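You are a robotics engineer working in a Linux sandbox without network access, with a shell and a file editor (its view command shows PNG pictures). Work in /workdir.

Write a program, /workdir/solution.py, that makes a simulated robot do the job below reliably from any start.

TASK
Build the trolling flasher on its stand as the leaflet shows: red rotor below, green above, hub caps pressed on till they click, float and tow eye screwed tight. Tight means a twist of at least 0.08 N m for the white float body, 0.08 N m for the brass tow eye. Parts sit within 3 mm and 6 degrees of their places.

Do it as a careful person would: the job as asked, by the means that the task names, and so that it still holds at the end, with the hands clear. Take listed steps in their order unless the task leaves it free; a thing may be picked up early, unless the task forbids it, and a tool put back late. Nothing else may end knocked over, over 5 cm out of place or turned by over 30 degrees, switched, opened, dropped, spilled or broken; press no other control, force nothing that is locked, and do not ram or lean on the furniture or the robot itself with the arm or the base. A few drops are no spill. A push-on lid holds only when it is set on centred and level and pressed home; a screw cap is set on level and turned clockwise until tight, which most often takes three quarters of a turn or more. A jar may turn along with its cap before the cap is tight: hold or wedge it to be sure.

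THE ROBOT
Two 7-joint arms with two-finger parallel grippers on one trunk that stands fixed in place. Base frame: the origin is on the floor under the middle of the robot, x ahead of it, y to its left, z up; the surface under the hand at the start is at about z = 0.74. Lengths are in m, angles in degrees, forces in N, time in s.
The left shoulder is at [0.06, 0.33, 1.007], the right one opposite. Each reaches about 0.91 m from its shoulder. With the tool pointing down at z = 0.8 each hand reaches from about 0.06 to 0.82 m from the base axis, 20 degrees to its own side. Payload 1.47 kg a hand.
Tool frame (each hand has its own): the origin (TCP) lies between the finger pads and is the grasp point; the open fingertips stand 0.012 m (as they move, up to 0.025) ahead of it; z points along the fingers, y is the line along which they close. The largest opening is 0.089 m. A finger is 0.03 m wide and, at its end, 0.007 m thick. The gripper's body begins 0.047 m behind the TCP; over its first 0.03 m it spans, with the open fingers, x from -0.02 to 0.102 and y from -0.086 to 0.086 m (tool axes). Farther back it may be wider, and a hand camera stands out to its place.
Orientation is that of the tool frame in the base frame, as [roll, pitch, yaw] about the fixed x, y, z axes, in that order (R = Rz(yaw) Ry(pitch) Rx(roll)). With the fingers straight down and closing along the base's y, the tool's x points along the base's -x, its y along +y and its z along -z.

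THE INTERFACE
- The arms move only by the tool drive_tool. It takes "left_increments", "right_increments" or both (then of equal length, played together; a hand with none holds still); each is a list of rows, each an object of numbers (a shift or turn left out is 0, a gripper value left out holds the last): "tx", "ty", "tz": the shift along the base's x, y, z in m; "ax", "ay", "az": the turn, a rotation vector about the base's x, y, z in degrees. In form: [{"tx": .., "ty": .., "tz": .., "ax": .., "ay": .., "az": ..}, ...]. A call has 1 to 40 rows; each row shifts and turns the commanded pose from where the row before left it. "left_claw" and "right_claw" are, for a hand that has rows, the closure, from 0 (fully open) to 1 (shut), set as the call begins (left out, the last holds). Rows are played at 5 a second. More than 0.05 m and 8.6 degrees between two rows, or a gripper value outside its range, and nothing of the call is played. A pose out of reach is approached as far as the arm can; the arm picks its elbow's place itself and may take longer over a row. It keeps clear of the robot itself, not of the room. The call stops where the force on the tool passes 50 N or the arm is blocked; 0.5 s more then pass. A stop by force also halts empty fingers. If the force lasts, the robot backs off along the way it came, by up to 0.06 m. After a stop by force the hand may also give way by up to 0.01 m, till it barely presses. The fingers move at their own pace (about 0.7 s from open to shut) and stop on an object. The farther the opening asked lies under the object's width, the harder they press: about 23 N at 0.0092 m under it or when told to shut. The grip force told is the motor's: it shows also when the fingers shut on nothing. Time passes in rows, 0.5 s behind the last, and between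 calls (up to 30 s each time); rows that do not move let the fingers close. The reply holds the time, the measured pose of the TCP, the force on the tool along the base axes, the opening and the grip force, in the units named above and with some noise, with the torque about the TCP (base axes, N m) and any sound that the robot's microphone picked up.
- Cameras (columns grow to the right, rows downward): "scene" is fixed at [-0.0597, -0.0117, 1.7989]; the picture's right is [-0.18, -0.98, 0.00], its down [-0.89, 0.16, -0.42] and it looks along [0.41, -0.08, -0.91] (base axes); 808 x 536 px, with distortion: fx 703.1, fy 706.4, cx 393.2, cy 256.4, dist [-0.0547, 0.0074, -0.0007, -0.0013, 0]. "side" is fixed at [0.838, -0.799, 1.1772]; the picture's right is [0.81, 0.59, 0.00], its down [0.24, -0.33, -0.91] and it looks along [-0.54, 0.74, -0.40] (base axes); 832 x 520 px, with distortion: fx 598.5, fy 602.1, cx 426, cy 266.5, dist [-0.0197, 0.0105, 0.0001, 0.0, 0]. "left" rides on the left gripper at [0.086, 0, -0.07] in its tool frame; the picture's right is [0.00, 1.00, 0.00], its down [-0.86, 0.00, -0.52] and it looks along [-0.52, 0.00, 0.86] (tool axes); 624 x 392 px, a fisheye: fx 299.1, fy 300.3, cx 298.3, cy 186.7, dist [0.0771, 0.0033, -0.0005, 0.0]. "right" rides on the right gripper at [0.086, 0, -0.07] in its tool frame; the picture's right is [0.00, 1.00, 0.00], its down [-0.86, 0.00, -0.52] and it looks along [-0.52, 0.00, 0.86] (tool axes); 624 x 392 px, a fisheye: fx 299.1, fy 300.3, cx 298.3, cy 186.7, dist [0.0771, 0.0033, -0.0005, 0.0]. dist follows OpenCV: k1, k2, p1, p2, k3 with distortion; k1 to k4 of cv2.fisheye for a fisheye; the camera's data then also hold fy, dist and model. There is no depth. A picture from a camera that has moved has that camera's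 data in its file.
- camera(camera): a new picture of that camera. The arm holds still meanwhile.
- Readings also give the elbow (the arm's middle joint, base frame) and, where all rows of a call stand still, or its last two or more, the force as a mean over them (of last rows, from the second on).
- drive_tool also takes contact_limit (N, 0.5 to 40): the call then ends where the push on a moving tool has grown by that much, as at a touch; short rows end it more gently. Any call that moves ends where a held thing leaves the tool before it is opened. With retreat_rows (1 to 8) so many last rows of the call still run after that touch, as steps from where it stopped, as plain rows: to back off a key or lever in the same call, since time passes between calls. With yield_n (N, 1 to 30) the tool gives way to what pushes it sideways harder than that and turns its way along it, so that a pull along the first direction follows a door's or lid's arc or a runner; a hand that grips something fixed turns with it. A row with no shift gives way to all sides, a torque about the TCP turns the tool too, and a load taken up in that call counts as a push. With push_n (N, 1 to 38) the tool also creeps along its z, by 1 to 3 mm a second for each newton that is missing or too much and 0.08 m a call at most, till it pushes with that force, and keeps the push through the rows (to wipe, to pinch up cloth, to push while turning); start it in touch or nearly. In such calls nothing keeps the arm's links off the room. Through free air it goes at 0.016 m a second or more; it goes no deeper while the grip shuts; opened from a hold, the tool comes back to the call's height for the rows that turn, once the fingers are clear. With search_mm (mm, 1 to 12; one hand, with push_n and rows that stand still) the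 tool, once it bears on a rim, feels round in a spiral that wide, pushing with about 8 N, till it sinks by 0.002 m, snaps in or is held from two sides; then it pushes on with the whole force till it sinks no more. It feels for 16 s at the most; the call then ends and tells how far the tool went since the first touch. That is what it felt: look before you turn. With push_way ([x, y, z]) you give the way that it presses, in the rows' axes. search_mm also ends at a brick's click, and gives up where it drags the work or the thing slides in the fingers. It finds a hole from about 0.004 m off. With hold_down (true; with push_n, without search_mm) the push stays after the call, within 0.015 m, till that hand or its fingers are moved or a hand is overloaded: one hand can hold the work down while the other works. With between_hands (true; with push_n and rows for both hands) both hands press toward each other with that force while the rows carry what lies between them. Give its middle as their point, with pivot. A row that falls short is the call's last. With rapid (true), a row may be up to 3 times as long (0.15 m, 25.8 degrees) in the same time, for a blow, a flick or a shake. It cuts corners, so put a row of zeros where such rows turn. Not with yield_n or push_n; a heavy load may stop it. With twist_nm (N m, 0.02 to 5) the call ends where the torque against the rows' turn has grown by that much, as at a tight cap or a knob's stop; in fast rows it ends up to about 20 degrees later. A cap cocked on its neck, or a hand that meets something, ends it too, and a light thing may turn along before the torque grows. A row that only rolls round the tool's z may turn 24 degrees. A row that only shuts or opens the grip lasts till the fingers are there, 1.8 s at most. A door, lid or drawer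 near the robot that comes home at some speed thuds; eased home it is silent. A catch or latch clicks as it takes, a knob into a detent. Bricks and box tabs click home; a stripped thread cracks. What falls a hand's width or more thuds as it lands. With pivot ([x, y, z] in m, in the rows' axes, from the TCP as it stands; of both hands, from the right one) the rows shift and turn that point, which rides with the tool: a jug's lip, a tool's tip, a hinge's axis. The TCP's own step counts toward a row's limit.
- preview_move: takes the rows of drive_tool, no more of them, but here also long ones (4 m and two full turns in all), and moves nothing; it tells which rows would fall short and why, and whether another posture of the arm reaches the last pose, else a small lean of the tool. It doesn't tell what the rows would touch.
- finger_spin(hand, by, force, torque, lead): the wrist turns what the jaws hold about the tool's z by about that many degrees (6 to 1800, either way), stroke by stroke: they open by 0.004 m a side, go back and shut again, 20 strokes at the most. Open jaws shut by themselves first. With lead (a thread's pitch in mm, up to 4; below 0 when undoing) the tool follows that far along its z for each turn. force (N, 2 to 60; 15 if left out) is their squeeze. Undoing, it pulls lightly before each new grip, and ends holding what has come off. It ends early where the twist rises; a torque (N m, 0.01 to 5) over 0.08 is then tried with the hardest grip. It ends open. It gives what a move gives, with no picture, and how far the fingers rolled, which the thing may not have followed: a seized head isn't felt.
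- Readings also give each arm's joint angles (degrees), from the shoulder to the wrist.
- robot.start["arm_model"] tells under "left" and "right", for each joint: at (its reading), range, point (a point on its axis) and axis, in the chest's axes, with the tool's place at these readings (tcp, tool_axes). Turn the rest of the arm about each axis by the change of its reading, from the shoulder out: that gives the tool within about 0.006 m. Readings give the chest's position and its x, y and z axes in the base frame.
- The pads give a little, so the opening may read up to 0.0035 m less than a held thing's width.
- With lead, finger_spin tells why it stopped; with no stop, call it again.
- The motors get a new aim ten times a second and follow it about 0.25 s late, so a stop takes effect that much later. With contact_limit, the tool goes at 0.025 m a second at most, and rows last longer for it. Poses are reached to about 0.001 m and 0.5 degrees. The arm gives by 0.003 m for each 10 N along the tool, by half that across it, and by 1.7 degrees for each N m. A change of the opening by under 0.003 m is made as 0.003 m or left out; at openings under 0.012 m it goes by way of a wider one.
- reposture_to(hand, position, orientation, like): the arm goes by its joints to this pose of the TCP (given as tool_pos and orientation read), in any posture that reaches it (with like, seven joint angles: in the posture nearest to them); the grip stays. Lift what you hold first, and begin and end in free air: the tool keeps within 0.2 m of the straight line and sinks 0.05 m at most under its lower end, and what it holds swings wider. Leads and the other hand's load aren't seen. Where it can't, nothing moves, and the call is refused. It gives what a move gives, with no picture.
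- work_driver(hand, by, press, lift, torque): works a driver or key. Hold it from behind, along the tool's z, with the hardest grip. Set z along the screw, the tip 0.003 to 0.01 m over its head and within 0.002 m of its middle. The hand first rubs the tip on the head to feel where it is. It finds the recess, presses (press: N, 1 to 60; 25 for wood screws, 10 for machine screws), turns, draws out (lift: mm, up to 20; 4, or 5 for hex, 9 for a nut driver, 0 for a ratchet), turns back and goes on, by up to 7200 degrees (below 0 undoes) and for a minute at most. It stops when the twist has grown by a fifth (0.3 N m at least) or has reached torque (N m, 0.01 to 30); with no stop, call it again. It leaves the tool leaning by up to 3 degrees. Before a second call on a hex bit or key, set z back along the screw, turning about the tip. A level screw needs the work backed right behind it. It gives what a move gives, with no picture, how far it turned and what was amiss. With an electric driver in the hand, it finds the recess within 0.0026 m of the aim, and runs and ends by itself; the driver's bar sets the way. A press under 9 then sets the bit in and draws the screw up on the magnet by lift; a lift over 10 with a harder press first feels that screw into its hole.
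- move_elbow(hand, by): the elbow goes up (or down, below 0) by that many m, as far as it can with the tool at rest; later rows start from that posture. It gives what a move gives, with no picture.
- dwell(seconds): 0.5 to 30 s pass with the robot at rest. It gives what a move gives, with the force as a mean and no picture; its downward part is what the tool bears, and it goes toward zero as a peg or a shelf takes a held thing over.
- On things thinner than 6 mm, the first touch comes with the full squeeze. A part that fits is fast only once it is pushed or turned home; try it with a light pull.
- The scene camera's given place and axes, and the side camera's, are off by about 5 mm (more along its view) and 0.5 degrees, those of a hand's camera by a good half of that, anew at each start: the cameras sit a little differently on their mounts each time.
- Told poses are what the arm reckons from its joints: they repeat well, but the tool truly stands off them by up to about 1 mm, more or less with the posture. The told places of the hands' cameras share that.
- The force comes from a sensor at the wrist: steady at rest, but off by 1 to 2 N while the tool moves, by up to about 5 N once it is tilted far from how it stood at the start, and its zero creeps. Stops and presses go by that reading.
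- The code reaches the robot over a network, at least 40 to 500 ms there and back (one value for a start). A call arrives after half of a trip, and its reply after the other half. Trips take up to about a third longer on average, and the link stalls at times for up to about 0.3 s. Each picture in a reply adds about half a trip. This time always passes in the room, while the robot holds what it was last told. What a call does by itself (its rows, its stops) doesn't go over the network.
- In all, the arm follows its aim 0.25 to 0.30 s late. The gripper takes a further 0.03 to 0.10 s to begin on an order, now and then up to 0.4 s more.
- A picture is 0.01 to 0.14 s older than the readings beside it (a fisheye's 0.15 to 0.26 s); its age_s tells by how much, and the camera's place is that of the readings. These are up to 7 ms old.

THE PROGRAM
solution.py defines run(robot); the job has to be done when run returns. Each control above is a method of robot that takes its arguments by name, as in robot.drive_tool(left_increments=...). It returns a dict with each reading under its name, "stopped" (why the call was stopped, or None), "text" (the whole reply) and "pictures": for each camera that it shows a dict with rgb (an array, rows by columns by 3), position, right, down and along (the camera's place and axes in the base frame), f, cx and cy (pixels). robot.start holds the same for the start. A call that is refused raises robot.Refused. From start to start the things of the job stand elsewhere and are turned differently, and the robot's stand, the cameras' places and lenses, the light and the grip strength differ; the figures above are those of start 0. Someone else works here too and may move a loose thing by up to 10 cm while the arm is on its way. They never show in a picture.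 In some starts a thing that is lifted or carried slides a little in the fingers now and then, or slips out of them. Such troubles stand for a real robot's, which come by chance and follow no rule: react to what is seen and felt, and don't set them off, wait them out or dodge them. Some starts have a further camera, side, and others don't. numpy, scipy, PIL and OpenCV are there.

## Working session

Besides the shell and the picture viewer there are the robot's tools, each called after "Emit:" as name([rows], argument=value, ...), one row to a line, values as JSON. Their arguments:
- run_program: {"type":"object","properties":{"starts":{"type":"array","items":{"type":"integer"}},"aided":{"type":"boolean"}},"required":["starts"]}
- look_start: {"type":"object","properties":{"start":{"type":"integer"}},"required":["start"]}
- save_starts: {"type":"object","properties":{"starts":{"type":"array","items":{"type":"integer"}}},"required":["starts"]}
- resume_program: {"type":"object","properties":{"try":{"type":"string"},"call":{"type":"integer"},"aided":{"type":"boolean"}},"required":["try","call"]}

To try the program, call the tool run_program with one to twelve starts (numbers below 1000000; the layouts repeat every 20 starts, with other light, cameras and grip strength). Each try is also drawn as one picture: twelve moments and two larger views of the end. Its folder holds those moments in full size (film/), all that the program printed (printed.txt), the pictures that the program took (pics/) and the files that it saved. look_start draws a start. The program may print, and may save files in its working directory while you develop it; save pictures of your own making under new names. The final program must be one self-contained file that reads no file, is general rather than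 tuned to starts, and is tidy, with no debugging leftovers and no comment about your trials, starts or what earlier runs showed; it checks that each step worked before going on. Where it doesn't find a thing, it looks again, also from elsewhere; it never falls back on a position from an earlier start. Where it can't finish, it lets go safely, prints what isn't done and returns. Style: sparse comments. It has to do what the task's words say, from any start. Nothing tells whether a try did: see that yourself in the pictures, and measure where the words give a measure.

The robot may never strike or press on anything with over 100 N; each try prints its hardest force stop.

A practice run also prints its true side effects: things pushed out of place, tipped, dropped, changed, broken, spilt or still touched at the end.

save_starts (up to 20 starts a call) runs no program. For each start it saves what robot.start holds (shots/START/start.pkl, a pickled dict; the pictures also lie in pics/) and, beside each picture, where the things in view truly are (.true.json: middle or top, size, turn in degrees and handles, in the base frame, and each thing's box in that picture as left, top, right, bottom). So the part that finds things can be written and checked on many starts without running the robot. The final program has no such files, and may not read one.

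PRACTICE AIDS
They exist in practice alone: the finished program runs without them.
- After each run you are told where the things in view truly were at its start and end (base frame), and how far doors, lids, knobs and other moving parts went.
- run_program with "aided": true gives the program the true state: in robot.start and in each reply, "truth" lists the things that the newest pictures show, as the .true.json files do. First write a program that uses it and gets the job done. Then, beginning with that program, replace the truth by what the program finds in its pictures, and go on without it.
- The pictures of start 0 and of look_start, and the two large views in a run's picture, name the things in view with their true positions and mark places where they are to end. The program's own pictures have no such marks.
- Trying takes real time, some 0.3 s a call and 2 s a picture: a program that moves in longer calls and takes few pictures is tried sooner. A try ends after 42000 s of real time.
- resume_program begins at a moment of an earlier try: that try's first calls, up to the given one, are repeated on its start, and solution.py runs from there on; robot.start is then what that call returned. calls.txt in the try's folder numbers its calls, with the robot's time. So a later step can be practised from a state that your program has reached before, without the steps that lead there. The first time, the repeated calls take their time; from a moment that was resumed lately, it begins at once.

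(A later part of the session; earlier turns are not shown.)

View /workdir/tmp/a.png

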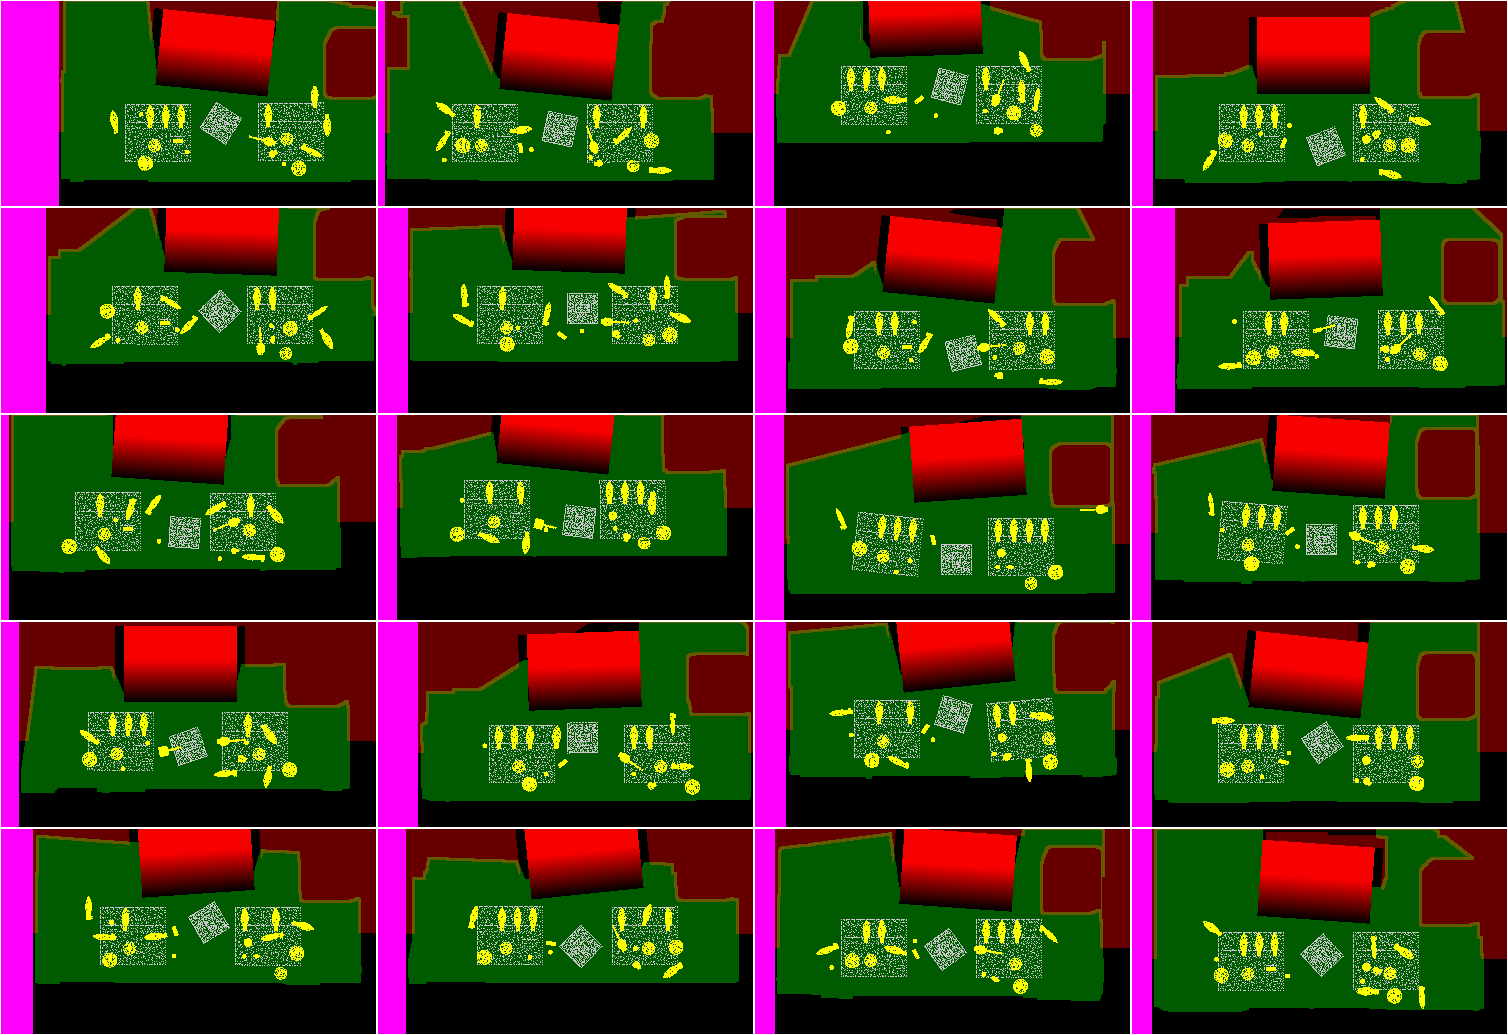

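```bash
cd /workdir && ls -la . src dev tmp | head -120 && wc -l src/*.py
```

```text
.:
total 100
drwxr-xr-x 10 agent agent  4096 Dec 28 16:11 .
drwxr-xr-x 22 root  root   4096 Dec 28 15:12 ..
drwxr-xr-x  2 agent agent  4096 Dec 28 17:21 dev
drwxr-xr-x  2 agent agent  4096 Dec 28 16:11 old
drwxr-xr-x  2 agent agent  4096 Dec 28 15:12 pics
drwxr-xr-x 27 agent agent  4096 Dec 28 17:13 runs
drwxr-xr-x 22 agent agent  4096 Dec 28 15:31 shots
-rw-r--r--  1 agent agent 51433 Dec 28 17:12 solution.py
drwxr-xr-x  2 agent agent  4096 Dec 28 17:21 src
drwxr-xr-x  3 agent agent  4096 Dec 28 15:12 start0
drwxr-xr-x  2 agent agent  4096 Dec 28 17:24 tmp

dev:
total 128
drwxr-xr-x  2 agent agent  4096 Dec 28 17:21 .
drwxr-xr-x 10 agent agent  4096 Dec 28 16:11 ..
-rw-r--r--  1 agent agent  4111 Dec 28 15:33 base.py
-rwxr-xr-x  1 agent agent    73 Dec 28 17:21 build.sh
-rw-r--r--  1 agent agent  3265 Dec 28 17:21 devtools.py
-rw-r--r--  1 agent agent  2526 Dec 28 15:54 dims.py
-rw-r--r--  1 agent agent   714 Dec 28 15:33 e1.py
-rw-r--r--  1 agent agent  1784 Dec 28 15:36 e2.py
-rw-r--r--  1 agent agent  4259 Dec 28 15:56 e3.py
-rw-r--r--  1 agent agent  2498 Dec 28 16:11 e4.py
-rw-r--r--  1 agent agent  3131 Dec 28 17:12 e5.py
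-rw-r--r--  1 agent agent  1738 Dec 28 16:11 logwrap.py
-rw-r--r--  1 agent agent 62816 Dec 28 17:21 sol.py
-rw-r--r--  1 agent agent  4183 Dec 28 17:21 util.py

src:
total 88
drwxr-xr-x  2 agent agent  4096 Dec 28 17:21 .
drwxr-xr-x 10 agent agent  4096 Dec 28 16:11 ..
-rw-r--r--  1 agent agent  2458 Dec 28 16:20 a_geom.py
-rw-r--r--  1 agent agent  4990 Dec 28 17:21 b_shape.py
-rw-r--r--  1 agent agent  4602 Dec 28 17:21 c_parts.py
-rw-r--r--  1 agent agent 10460 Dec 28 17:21 d_view.py
-rw-r--r--  1 agent agent  3215 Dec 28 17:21 e_fit.py
-rw-r--r--  1 agent agent 12676 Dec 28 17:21 f_find.py
-rw-r--r--  1 agent agent  6470 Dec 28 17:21 g_room.py
-rw-r--r--  1 agent agent  5077 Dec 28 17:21 h_arm.py
-rw-r--r--  1 agent agent  9603 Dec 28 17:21 i_hand.py

tmp:
total 47060
drwxr-xr-x  2 agent agent     4096 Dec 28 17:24 .
drwxr-xr-x 10 agent agent     4096 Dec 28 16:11 ..
-rw-r--r--  1 agent agent   259333 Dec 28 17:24 a.png
-rw-r--r--  1 agent agent  2064696 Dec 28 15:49 b.png
-rw-r--r--  1 agent agent     1444 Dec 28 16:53 b1.py
-rw-r--r--  1 agent agent      912 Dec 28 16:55 b2.py
-rw-r--r--  1 agent agent     2334 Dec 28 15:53 ba.py
-rw-r--r--  1 agent agent     8873 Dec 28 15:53 ba003.pkl
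-rw-r--r--  1 agent agent  2658190 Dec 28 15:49 c.png
-rw-r--r--  1 agent agent      940 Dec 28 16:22 c1.py
-rw-r--r--  1 agent agent      690 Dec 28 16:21 c2.py
-rw-r--r--  1 agent agent     2974 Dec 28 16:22 c3.py
-rw-r--r--  1 agent agent      303 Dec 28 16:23 c4.py
-rw-r--r--  1 agent agent      961 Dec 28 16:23 c5.py
-rw-r--r--  1 agent agent     1866 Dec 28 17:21 d1.py
-rw-r--r--  1 agent agent      983 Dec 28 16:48 d2.py
-rw-r--r--  1 agent agent     1126 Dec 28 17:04 d3.py
-rw-r--r--  1 agent agent      882 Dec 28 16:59 d4.py
-rw-r--r--  1 agent agent      875 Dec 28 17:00 d5.py
-rw-r--r--  1 agent agent      831 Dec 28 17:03 d6.py
-rw-r--r--  1 agent agent      894 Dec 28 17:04 d7.py
-rw-r--r--  1 agent agent      762 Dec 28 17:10 g1.py
-rw-r--r--  1 agent agent      559 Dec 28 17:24 h1.py
-rw-r--r--  1 agent agent      783 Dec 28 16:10 k1.py
-rw-r--r--  1 agent agent      434 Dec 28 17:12 k2.py
-rw-r--r--  1 agent agent      661 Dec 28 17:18 k3.py
-rw-r--r--  1 agent agent  1913901 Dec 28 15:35 leaf.png
-rw-r--r--  1 agent agent     1016 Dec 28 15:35 leaf.py
-rw-r--r--  1 agent agent     1400 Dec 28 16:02 load.txt
-rw-r--r--  1 agent agent      347 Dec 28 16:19 m.py
-rw-r--r--  1 agent agent  2484077 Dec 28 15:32 m0.png
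-rw-r--r--  1 agent agent  2396688 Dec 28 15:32 m12.png
-rw-r--r--  1 agent agent  2405254 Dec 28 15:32 m16.png
-rw-r--r--  1 agent agent  2595425 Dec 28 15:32 m4.png
-rw-r--r--  1 agent agent  2392874 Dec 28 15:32 m8.png
-rw-r--r--  1 agent agent     6773 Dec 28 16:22 mounts.pkl
-rw-r--r--  1 agent agent      546 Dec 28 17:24 o1
-rw-r--r--  1 agent agent      490 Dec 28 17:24 o2
-rw-r--r--  1 agent agent 11458249 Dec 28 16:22 samples.pkl
-rw-r--r--  1 agent agent      943 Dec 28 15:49 v1.py
-rw-r--r--  1 agent agent     1349 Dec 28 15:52 v2.py
-rw-r--r--  1 agent agent     1045 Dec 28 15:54 v3.py
-rw-r--r--  1 agent agent     2817 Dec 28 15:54 v4.py
-rw-r--r--  1 agent agent     3516 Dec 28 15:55 v5.py
-rw-r--r--  1 agent agent     1091 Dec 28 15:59 v6.py
-rw-r--r--  1 agent agent     1142 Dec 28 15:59 v7.py
-rw-r--r--  1 agent agent      534 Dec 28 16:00 v8.py
-rw-r--r--  1 agent agent     2966 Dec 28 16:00 v9.py
-rw-r--r--  1 agent agent   865560 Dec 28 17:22 world0.pkl
-rw-r--r--  1 agent agent   865560 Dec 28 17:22 world1.pkl
-rw-r--r--  1 agent agent   865778 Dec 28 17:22 world10.pkl
-rw-r--r--  1 agent agent   865560 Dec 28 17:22 world11.pkl
-rw-r--r--  1 agent agent   865560 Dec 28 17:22 world12.pkl
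-rw-r--r--  1 agent agent   865560 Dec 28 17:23 world13.pkl
-rw-r--r--  1 agent agent   865560 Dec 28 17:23 world14.pkl
-rw-r--r--  1 agent agent   865560 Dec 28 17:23 world15.pkl
-rw-r--r--  1 agent agent   865560 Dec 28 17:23 world16.pkl
-rw-r--r--  1 agent agent   865560 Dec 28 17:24 world17.pkl
-rw-r--r--  1 agent agent   865560 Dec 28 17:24 world18.pkl
-rw-r--r--  1 agent agent   865560 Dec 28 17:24 world19.pkl
-rw-r--r--  1 agent agent   865560 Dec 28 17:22 world2.pkl
-rw-r--r--  1 agent agent   865560 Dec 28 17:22 world3.pkl
-rw-r--r--  1 agent agent   865560 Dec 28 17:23 world4.pkl
-rw-r--r--  1 agent agent   865560 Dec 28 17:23 world5.pkl
-rw-r--r--  1 agent agent   865560 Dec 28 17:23 world6.pkl
-rw-r--r--  1 agent agent   865560 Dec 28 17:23 world7.pkl
-rw-r--r--  1 agent agent   865560 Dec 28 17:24 world8.pkl
-rw-r--r--  1 agent agent   865560 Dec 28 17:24 world9.pkl
  104 src/a_geom.py
   93 src/b_shape.py
   89 src/c_parts.py
  205 src/d_view.py
   64 src/e_fit.py
  243 src/f_find.py
  134 src/g_room.py
   98 src/h_arm.py
  215 src/i_hand.py
 1245 total
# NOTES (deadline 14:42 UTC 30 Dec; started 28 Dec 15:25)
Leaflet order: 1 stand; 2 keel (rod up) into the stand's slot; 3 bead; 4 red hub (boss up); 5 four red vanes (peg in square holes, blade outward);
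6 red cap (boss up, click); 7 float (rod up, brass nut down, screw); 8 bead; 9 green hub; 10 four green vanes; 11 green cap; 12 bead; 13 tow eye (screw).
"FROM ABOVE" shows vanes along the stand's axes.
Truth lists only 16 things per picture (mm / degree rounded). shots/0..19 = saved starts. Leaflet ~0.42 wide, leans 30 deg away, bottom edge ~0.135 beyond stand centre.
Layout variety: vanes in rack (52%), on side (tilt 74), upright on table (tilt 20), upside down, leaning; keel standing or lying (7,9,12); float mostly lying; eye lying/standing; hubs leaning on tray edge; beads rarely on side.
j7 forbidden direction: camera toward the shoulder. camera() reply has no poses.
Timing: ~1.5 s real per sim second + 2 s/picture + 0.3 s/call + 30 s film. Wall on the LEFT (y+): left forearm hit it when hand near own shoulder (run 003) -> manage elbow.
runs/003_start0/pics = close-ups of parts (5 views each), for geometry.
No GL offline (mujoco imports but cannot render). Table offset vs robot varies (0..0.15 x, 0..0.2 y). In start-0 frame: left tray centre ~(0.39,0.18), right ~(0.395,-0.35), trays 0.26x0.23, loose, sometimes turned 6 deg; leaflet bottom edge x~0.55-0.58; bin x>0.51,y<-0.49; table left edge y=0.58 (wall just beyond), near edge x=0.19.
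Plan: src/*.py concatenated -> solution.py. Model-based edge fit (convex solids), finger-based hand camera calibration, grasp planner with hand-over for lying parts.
## Measured dims (mm)
vane (origin peg axis at block underside): block x -7.5..11,y+-6,z 0..11; peg +-4, 10 long, chamfer; blade centre z5.5, pitch red +30 / green -30 about x, tip 82, half width 15.3
hub r28 h11.5, boss r7.5 to 24, holes centre r17 half 4.1, bore r2.8; cap r23.5 h2, boss r8.7 to 10; bead r7.5 h12 (chamfers)
keel 36x12x32, rod r2.5 to 87; float nut r8 h7.4, r15 z15..35, band 21..29, r7 at 44, rod to 111; eye nut r7 h8, plate +-13 (~4 thick) to 30, hole r3.6 at 21.5
stand plate 120x120x14, block 56x30 to 33, slot 37x13; tray 235x265x12, rack x 18.5..43, y+-122.7, top 24 (tray frame); small pins on trays
dev/dims.py = dimension fitter; dev/util.py = crop/ortho/save helpers; dev/build.sh concatenates src -> dev/sol.py
```

```bash
cd /workdir && cat src/a_geom.py src/b_shape.py src/c_parts.py
```

```text
"""Builds the trolling flasher on its stand.

Parts are located by fitting their shapes to hand-camera pictures. A part that
cannot be picked up the way it has to be set on is passed from hand to hand.
Every part is measured again in the fingers, and checked once it is in place.
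"""
import functools
import itertools
import math

import cv2
import numpy as np
from scipy.spatial import ConvexHull
from scipy.spatial.transform import Rotation

MM = 0.001
X, Y, Z = np.eye(3)
HANDS = ('left', 'right')
OTHER = {'left': 'right', 'right': 'left'}


# ---------------------------------------------------------------- geometry

def norm(v):
    return float(np.linalg.norm(v))


def unit(v):
    v = np.asarray(v, float)
    return v / (np.linalg.norm(v, axis=-1, keepdims=True) + 1e-12)


def turn(vector):
    """Rotation matrix of a rotation vector in degrees."""
    return cv2.Rodrigues(np.radians(np.asarray(vector, float)))[0]


def turn_of(R):
    return Rotation.from_matrix(R[:3, :3]).as_rotvec(degrees=True)


def angle(a, b):
    return math.degrees(math.atan2(norm(np.cross(a, b)), float(np.dot(a, b))))


def heading(v):
    return math.degrees(math.atan2(v[1], v[0]))


def wrap(a, period=360.0):
    return (a + period / 2) % period - period / 2


def swing(a, b):
    """Smallest rotation that takes direction a to b."""
    axis = np.cross(a, b)
    if norm(axis) < 1e-9:
        axis = np.cross(a, X if abs(a[0]) < 0.9 else Y)
    return turn(unit(axis) * angle(a, b))


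def pose(R=None, p=(0, 0, 0)):
    T = np.eye(4)
    if R is not None:
        T[:3, :3] = R
    T[:3, 3] = p
    return T


def inv(T):
    return pose(T[:3, :3].T, -T[:3, :3].T @ T[:3, 3])


def apply(T, points):
    return np.asarray(points) @ T[:3, :3].T + T[:3, 3]


def shifted(T, by):
    return pose(T[:3, :3], T[:3, 3] + by)


def turned(T, R, about):
    return pose(R @ T[:3, :3], about + R @ (T[:3, 3] - about))


def frame(y, z, p=(0, 0, 0)):
    y = unit(y)
    z = unit(z - y * np.dot(y, z))
    return pose(np.column_stack([np.cross(y, z), y, z]), p)


def pointing_down(yaw, p):
    """Tool pose with the fingers down and the camera looking towards yaw."""
    return pose(turn(Z * yaw) @ np.diag([-1.0, 1.0, -1.0]), p)


def gap(A, B):
    return norm(A[:3, 3] - B[:3, 3]), norm(turn_of(A[:3, :3] @ B[:3, :3].T))


def between(A, B, s):
    R = turn(turn_of(B[:3, :3] @ A[:3, :3].T) * s) @ A[:3, :3]
    return pose(R, A[:3, 3] * (1 - s) + B[:3, 3] * s)


# ------------------------------------------------------------------ shapes

def box(x, y, z):
    return np.array(list(itertools.product(x, y, z)), float)


def lathe(*profile, sides=32):
    a = np.linspace(0, 2 * np.pi, sides, endpoint=False)
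    return np.vstack([np.c_[r * np.cos(a), r * np.sin(a), np.full(sides, z)] for r, z in profile])


def oblong(x, y, z):
    return np.array([[x[0], y[0], z], [x[1], y[0], z], [x[1], y[1], z], [x[0], y[1], z]], float)


class Shape:
    """Convex solids (vertices in mm, colour), with the rims of holes drawn on them."""

    def __init__(self, solids, rims=(), spacing=1.5):
        self.solids, self.planes, self.rims, edges, skin = [], [], rims, [], []
        rng = np.random.default_rng(0)
        for vertices, colour in solids:
            V = vertices * MM
            hull = ConvexHull(V)
            eq = hull.equations
            self.solids.append((V[hull.vertices], colour))
            self.planes.append(eq[np.unique(np.round(eq, 5) + 0.0, axis=0, return_index=True)[1]])
            for i, corners in enumerate(hull.simplices):
                for k, j in enumerate(hull.neighbors[i]):
                    bend = eq[i, :3] @ eq[j, :3]
                    if j > i and bend < 0.9999:
                        a, b = V[np.delete(corners, k)]
                        edges.append((a, b, eq[i, :3], eq[j, :3], bend < 0.6, colour))
            tri = V[hull.simplices]
            area = np.linalg.norm(np.cross(tri[:, 1] - tri[:, 0], tri[:, 2] - tri[:, 0]), axis=1) / 2
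            count = int(area.sum() / (2 * spacing * MM) ** 2) + 20
            face = np.searchsorted(np.cumsum(area), (np.arange(count) + 0.5) * area.sum() / count)
            points = np.einsum('ij,ijk->ik', rng.dirichlet([1, 1, 1], count), tri[face])
            skin.append(np.c_[points, eq[face, :3], np.full((count, 2), (colour, area.sum() / count))])
        for loop, normal in rims:
            for a, b in zip(loop * MM, np.roll(loop, 1, 0) * MM):
                edges.append((a, b, normal, normal, True, HOLE))
        rows = []
        for a, b, n1, n2, sharp, colour in edges:
            count = max(1, round(norm(b - a) / (spacing * MM)))
            weight = min(1.0, norm(b - a) / (spacing * MM))
            for s in (np.arange(count) + 0.5) / count:
                rows.append(np.r_[a + s * (b - a), unit(b - a), n1, n2, sharp, colour, weight])
        self.starts = np.cumsum([0] + [len(p) for p in self.planes[:-1]])
        self.planes = np.vstack(self.planes)
        rows, skin = np.array(rows), np.vstack(skin)
        rows = rows[self.distance(rows[:, :3]) > -0.1 * MM]
        skin = skin[self.distance(skin[:, :3] + skin[:, 3:6] * 0.1 * MM) > 0]
        self.edge, self.along, self.n1, self.n2 = rows[:, :3], rows[:, 3:6], rows[:, 6:9], rows[:, 9:12]
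        self.sharp, self.edge_colour, self.weight = rows[:, 12] > 0, rows[:, 13].astype(int), rows[:, 14]
        self.skin, self.spacing = skin, spacing
        self.colours = np.array([colour for _, colour in solids])
        self.vertices = np.vstack([v for v, _ in self.solids])
        self.middle = (self.vertices.min(0) + self.vertices.max(0)) / 2
        self.half = self.vertices.max(0) - self.middle
        self.radius = np.linalg.norm(self.vertices - self.middle, axis=1).max()
        cloud = np.vstack([self.vertices, self.edge[self.sharp], skin[:, :3]])
        self.cloud = cloud[np.sort(np.unique(np.round(cloud / (2 * spacing * MM)), axis=0, return_index=True)[1])]

    def distance(self, points):
        d = points @ self.planes[:, :3].T + self.planes[:, 3]
        return np.maximum.reduceat(d, self.starts, axis=1).min(1)

    def nearest(self, points, reach):
        """Least distance of the points from the shape, up to `reach`."""
        points = points[(np.abs(points - self.middle) < self.half + max(reach, 0)).all(1)]
        return min(reach, self.distance(points).min()) if len(points) else reach

    def depths(self, eye, rays):
        """How far each ray from the eye runs before it meets each solid."""
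        slope = rays @ self.planes[:, :3].T
        t = -(self.planes[:, :3] @ eye + self.planes[:, 3] + 0.02 * MM) / np.where(slope == 0, 1e-12, slope)
        enter = np.maximum.reduceat(np.where(slope < 0, t, 0), self.starts, axis=1)
        leave = np.minimum.reduceat(np.where(slope < 0, 9, t), self.starts, axis=1)
        return np.where(enter < leave, enter, np.inf)

    def hides(self, eye, points, beyond=-0.25 * MM):
        """Whether the ray from the eye meets the shape before (or up to `beyond` behind) each point."""
        return self.depths(eye, unit(points - eye)).min(1) < np.linalg.norm(points - eye, axis=1) + beyond


def joined(bodies):
    """One shape out of several (shape, pose) pairs."""
    return Shape([(apply(T, v) / MM, colour) for shape, T in bodies for v, colour in shape.solids],
                 [(apply(T, loop * MM) / MM, T[:3, :3] @ side) for shape, T in bodies for loop, side in shape.rims])


RED, GREEN, PINK, GOLD, ORANGE, PALE, GREY, WOOD, MAT, HOLE = range(10)
HOLE_RADIUS = 17 * MM


def bore(radius, height):
    return [(lathe((radius, height), sides=16), Z), (lathe((radius, 0), sides=16), -Z)]


def vane_shape(colour):
    x = np.array([11, 16, 23, 31, 40, 49, 58, 67, 75, 82.0])
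    w = np.array([6.8, 9.65, 12.5, 14.4, 15.3, 14.9, 13.15, 10.1, 5.6, 0.3])
    leaf = np.vstack([np.c_[x, side * w, np.full(len(x), z)] for side in (-1, 1) for z in (-0.5, 0.5)])
    leaf = leaf @ turn(X * (30 if colour == RED else -30)).T + [0, 0, 5.5]
    peg = np.vstack([box((-4, 4), (-4, 4), (-9, 0)), oblong((-3, 3), (-3, 3), -10)])
    return Shape([(box((-7.5, 11), (-6, 6), (0, 11)), colour), (peg, colour), (leaf, PALE)])


def hub_shape(colour):
    holes = [(oblong((12.9, 21.1), (-4.1, 4.1), z) @ turn(Z * 90 * k).T, side)
             for k in range(4) for z, side in ((11.5, Z), (0, -Z))]
    return Shape([(lathe((28, 0), (28, 11.5), sides=64), colour), (lathe((7.5, 11.5), (7.5, 24)), colour)],
                 holes + bore(2.8, 24), spacing=2)


def cap_shape(colour):
    return Shape([(lathe((23.5, 0), (23.5, 1.5), sides=64), colour), (lathe((8.7, 1.5), (8.7, 10.3)), colour)],
                 bore(2.6, 10.3), spacing=2)


def eye_shape():
    outline = ((6.4, 7.6), (13, 14.9), (11.7, 26.1), (7.2, 29.7))
    plate = np.array([(side * w, y, z) for w, z in outline for side in (-1, 1) for y in (-2, 2)])
    holes = [(lathe((3.6, 2), sides=16) @ turn(X * side * -90).T + [0, 0, 21.5], side * Y) for side in (-1, 1)]
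    return Shape([(lathe((7, 0), (7, 8)), GOLD), (plate, GOLD)], holes)


def pins(*places):
    return [(box((x - 2, x + 2), (y - 2, y + 2), (12, 17)), WOOD) for x, y in places]


def finger_tip(opening):
    """How far (mm) the fingertips stand ahead of the tool's origin."""
    return math.sqrt(55 ** 2 - (opening / 2 - 8.98) ** 2) - 30.04


@functools.lru_cache(64)
def finger_shape(opening):
    tip, solids = finger_tip(opening), []
    for side in (-1, 1):
        a, b, c, d = side * (opening / 2 + np.array([0, 2.4, 7.2, 14]))
        for half, y, end in ((14.7, (a, b), tip - 1.2), (15, (b, c), tip)):
            solids.append((np.vstack([box((-half, half), y, (tip - 40, end - 1.5)), box((-13.3, 13.3), y, (end,))]), GREY))
        solids.append((box((-7, 7), (c, d), (tip - 40, tip - 11)), GREY))
    return Shape(solids)


@functools.lru_cache(64)
def link_shape(opening):
    """The links behind the fingers, and the gripper's housing."""
    tip, half = finger_tip(opening), opening / 2
    swung = math.atan2(half - 8.98, tip + 30.04) - math.atan2(35.5, 42)
    elbow = np.array([35, -91]) + np.array([[52, 20], [40, -2]]) @ turn(Z * -math.degrees(swung))[:2, :2].T
    link = [(half + 3, tip - 40), (half + 16, tip - 38), (half + 34, tip - 58), (14, -76), (35, -98), *elbow]
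    solids = [np.array([(x, side * y, z) for y, z in link for x in (-15, 15)]) for side in (-1, 1)]
    return Shape([(vertices, GREY) for vertices in solids + [box((-22, 32), (-53, 53), (-110, -47))]], spacing=6)


def gripper(T, opening):
    opening = max(0, round(opening * 2) / 2)
    return [(finger_shape(opening), T), (link_shape(opening), T), (WRIST, T)]


WRIST = Shape([(vertices, GREY) for vertices in (
    lathe((45, -290), (45, -100), sides=12), box((-57, -22), (-18, 18), (-122, -85)), box((69, 104), (-16, 16), (-93, -57)),
    np.vstack([box((30, 45), (-7, 7), (-132, -118)), box((78, 92), (-7, 7), (-90, -76))]))], spacing=8)
BEAD = Shape([(lathe((6, 0), (7.4, 1.5), (7.4, 10.5), (6, 12)), PINK)], bore(3.6, 12), spacing=1.2)
KEEL = Shape([(box((-18, 18), (-6, 6), (0, 32)), GOLD), (lathe((2.5, 32), (2.5, 86), (1.7, 87), sides=16), PALE)])
FLOAT = Shape([(lathe((8, 0), (8, 7.4)), GOLD), (lathe((8.3, 7.4), (15, 15), (15, 21)), PALE),
               (lathe((15, 21), (15, 29)), ORANGE), (lathe((15, 29), (15, 35), (7.3, 44)), PALE),
               (lathe((2.5, 44), (2.5, 110), (1.7, 111), sides=16), PALE)])
EYE = eye_shape()
STAND = Shape([(box((-60, 60), (-60, 60), (0, 14)), GREY), (box((-28.2, 28.2), (-15.3, 15.3), (14, 33)), PALE)],
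              [(oblong((-18.4, 18.4), (-6.4, 6.4), 33), Z)], spacing=3)
BOARD = [(box((-115, 115), (-130, 130), (0, 12)), WOOD), (box((18, 42), (-120, 120), (12, 24)), WOOD)]
TRAY = Shape(BOARD + pins((-80, 95), (-80, 45), (-25, 82)), spacing=5)
KEEL_TRAY = Shape(BOARD + pins((-80, -45), (-80, -95)) + [(box((-45, -15), (-108, -52), (12, 24)), WOOD)], spacing=5)
RACK_SEATS = [pose(None, np.array([30, y, 24]) * MM) for y in (-93, -31, 31, 93)]
KEEL_SEAT = pose(turn(Z * 90), np.array([-30, -80, 13]) * MM)
```

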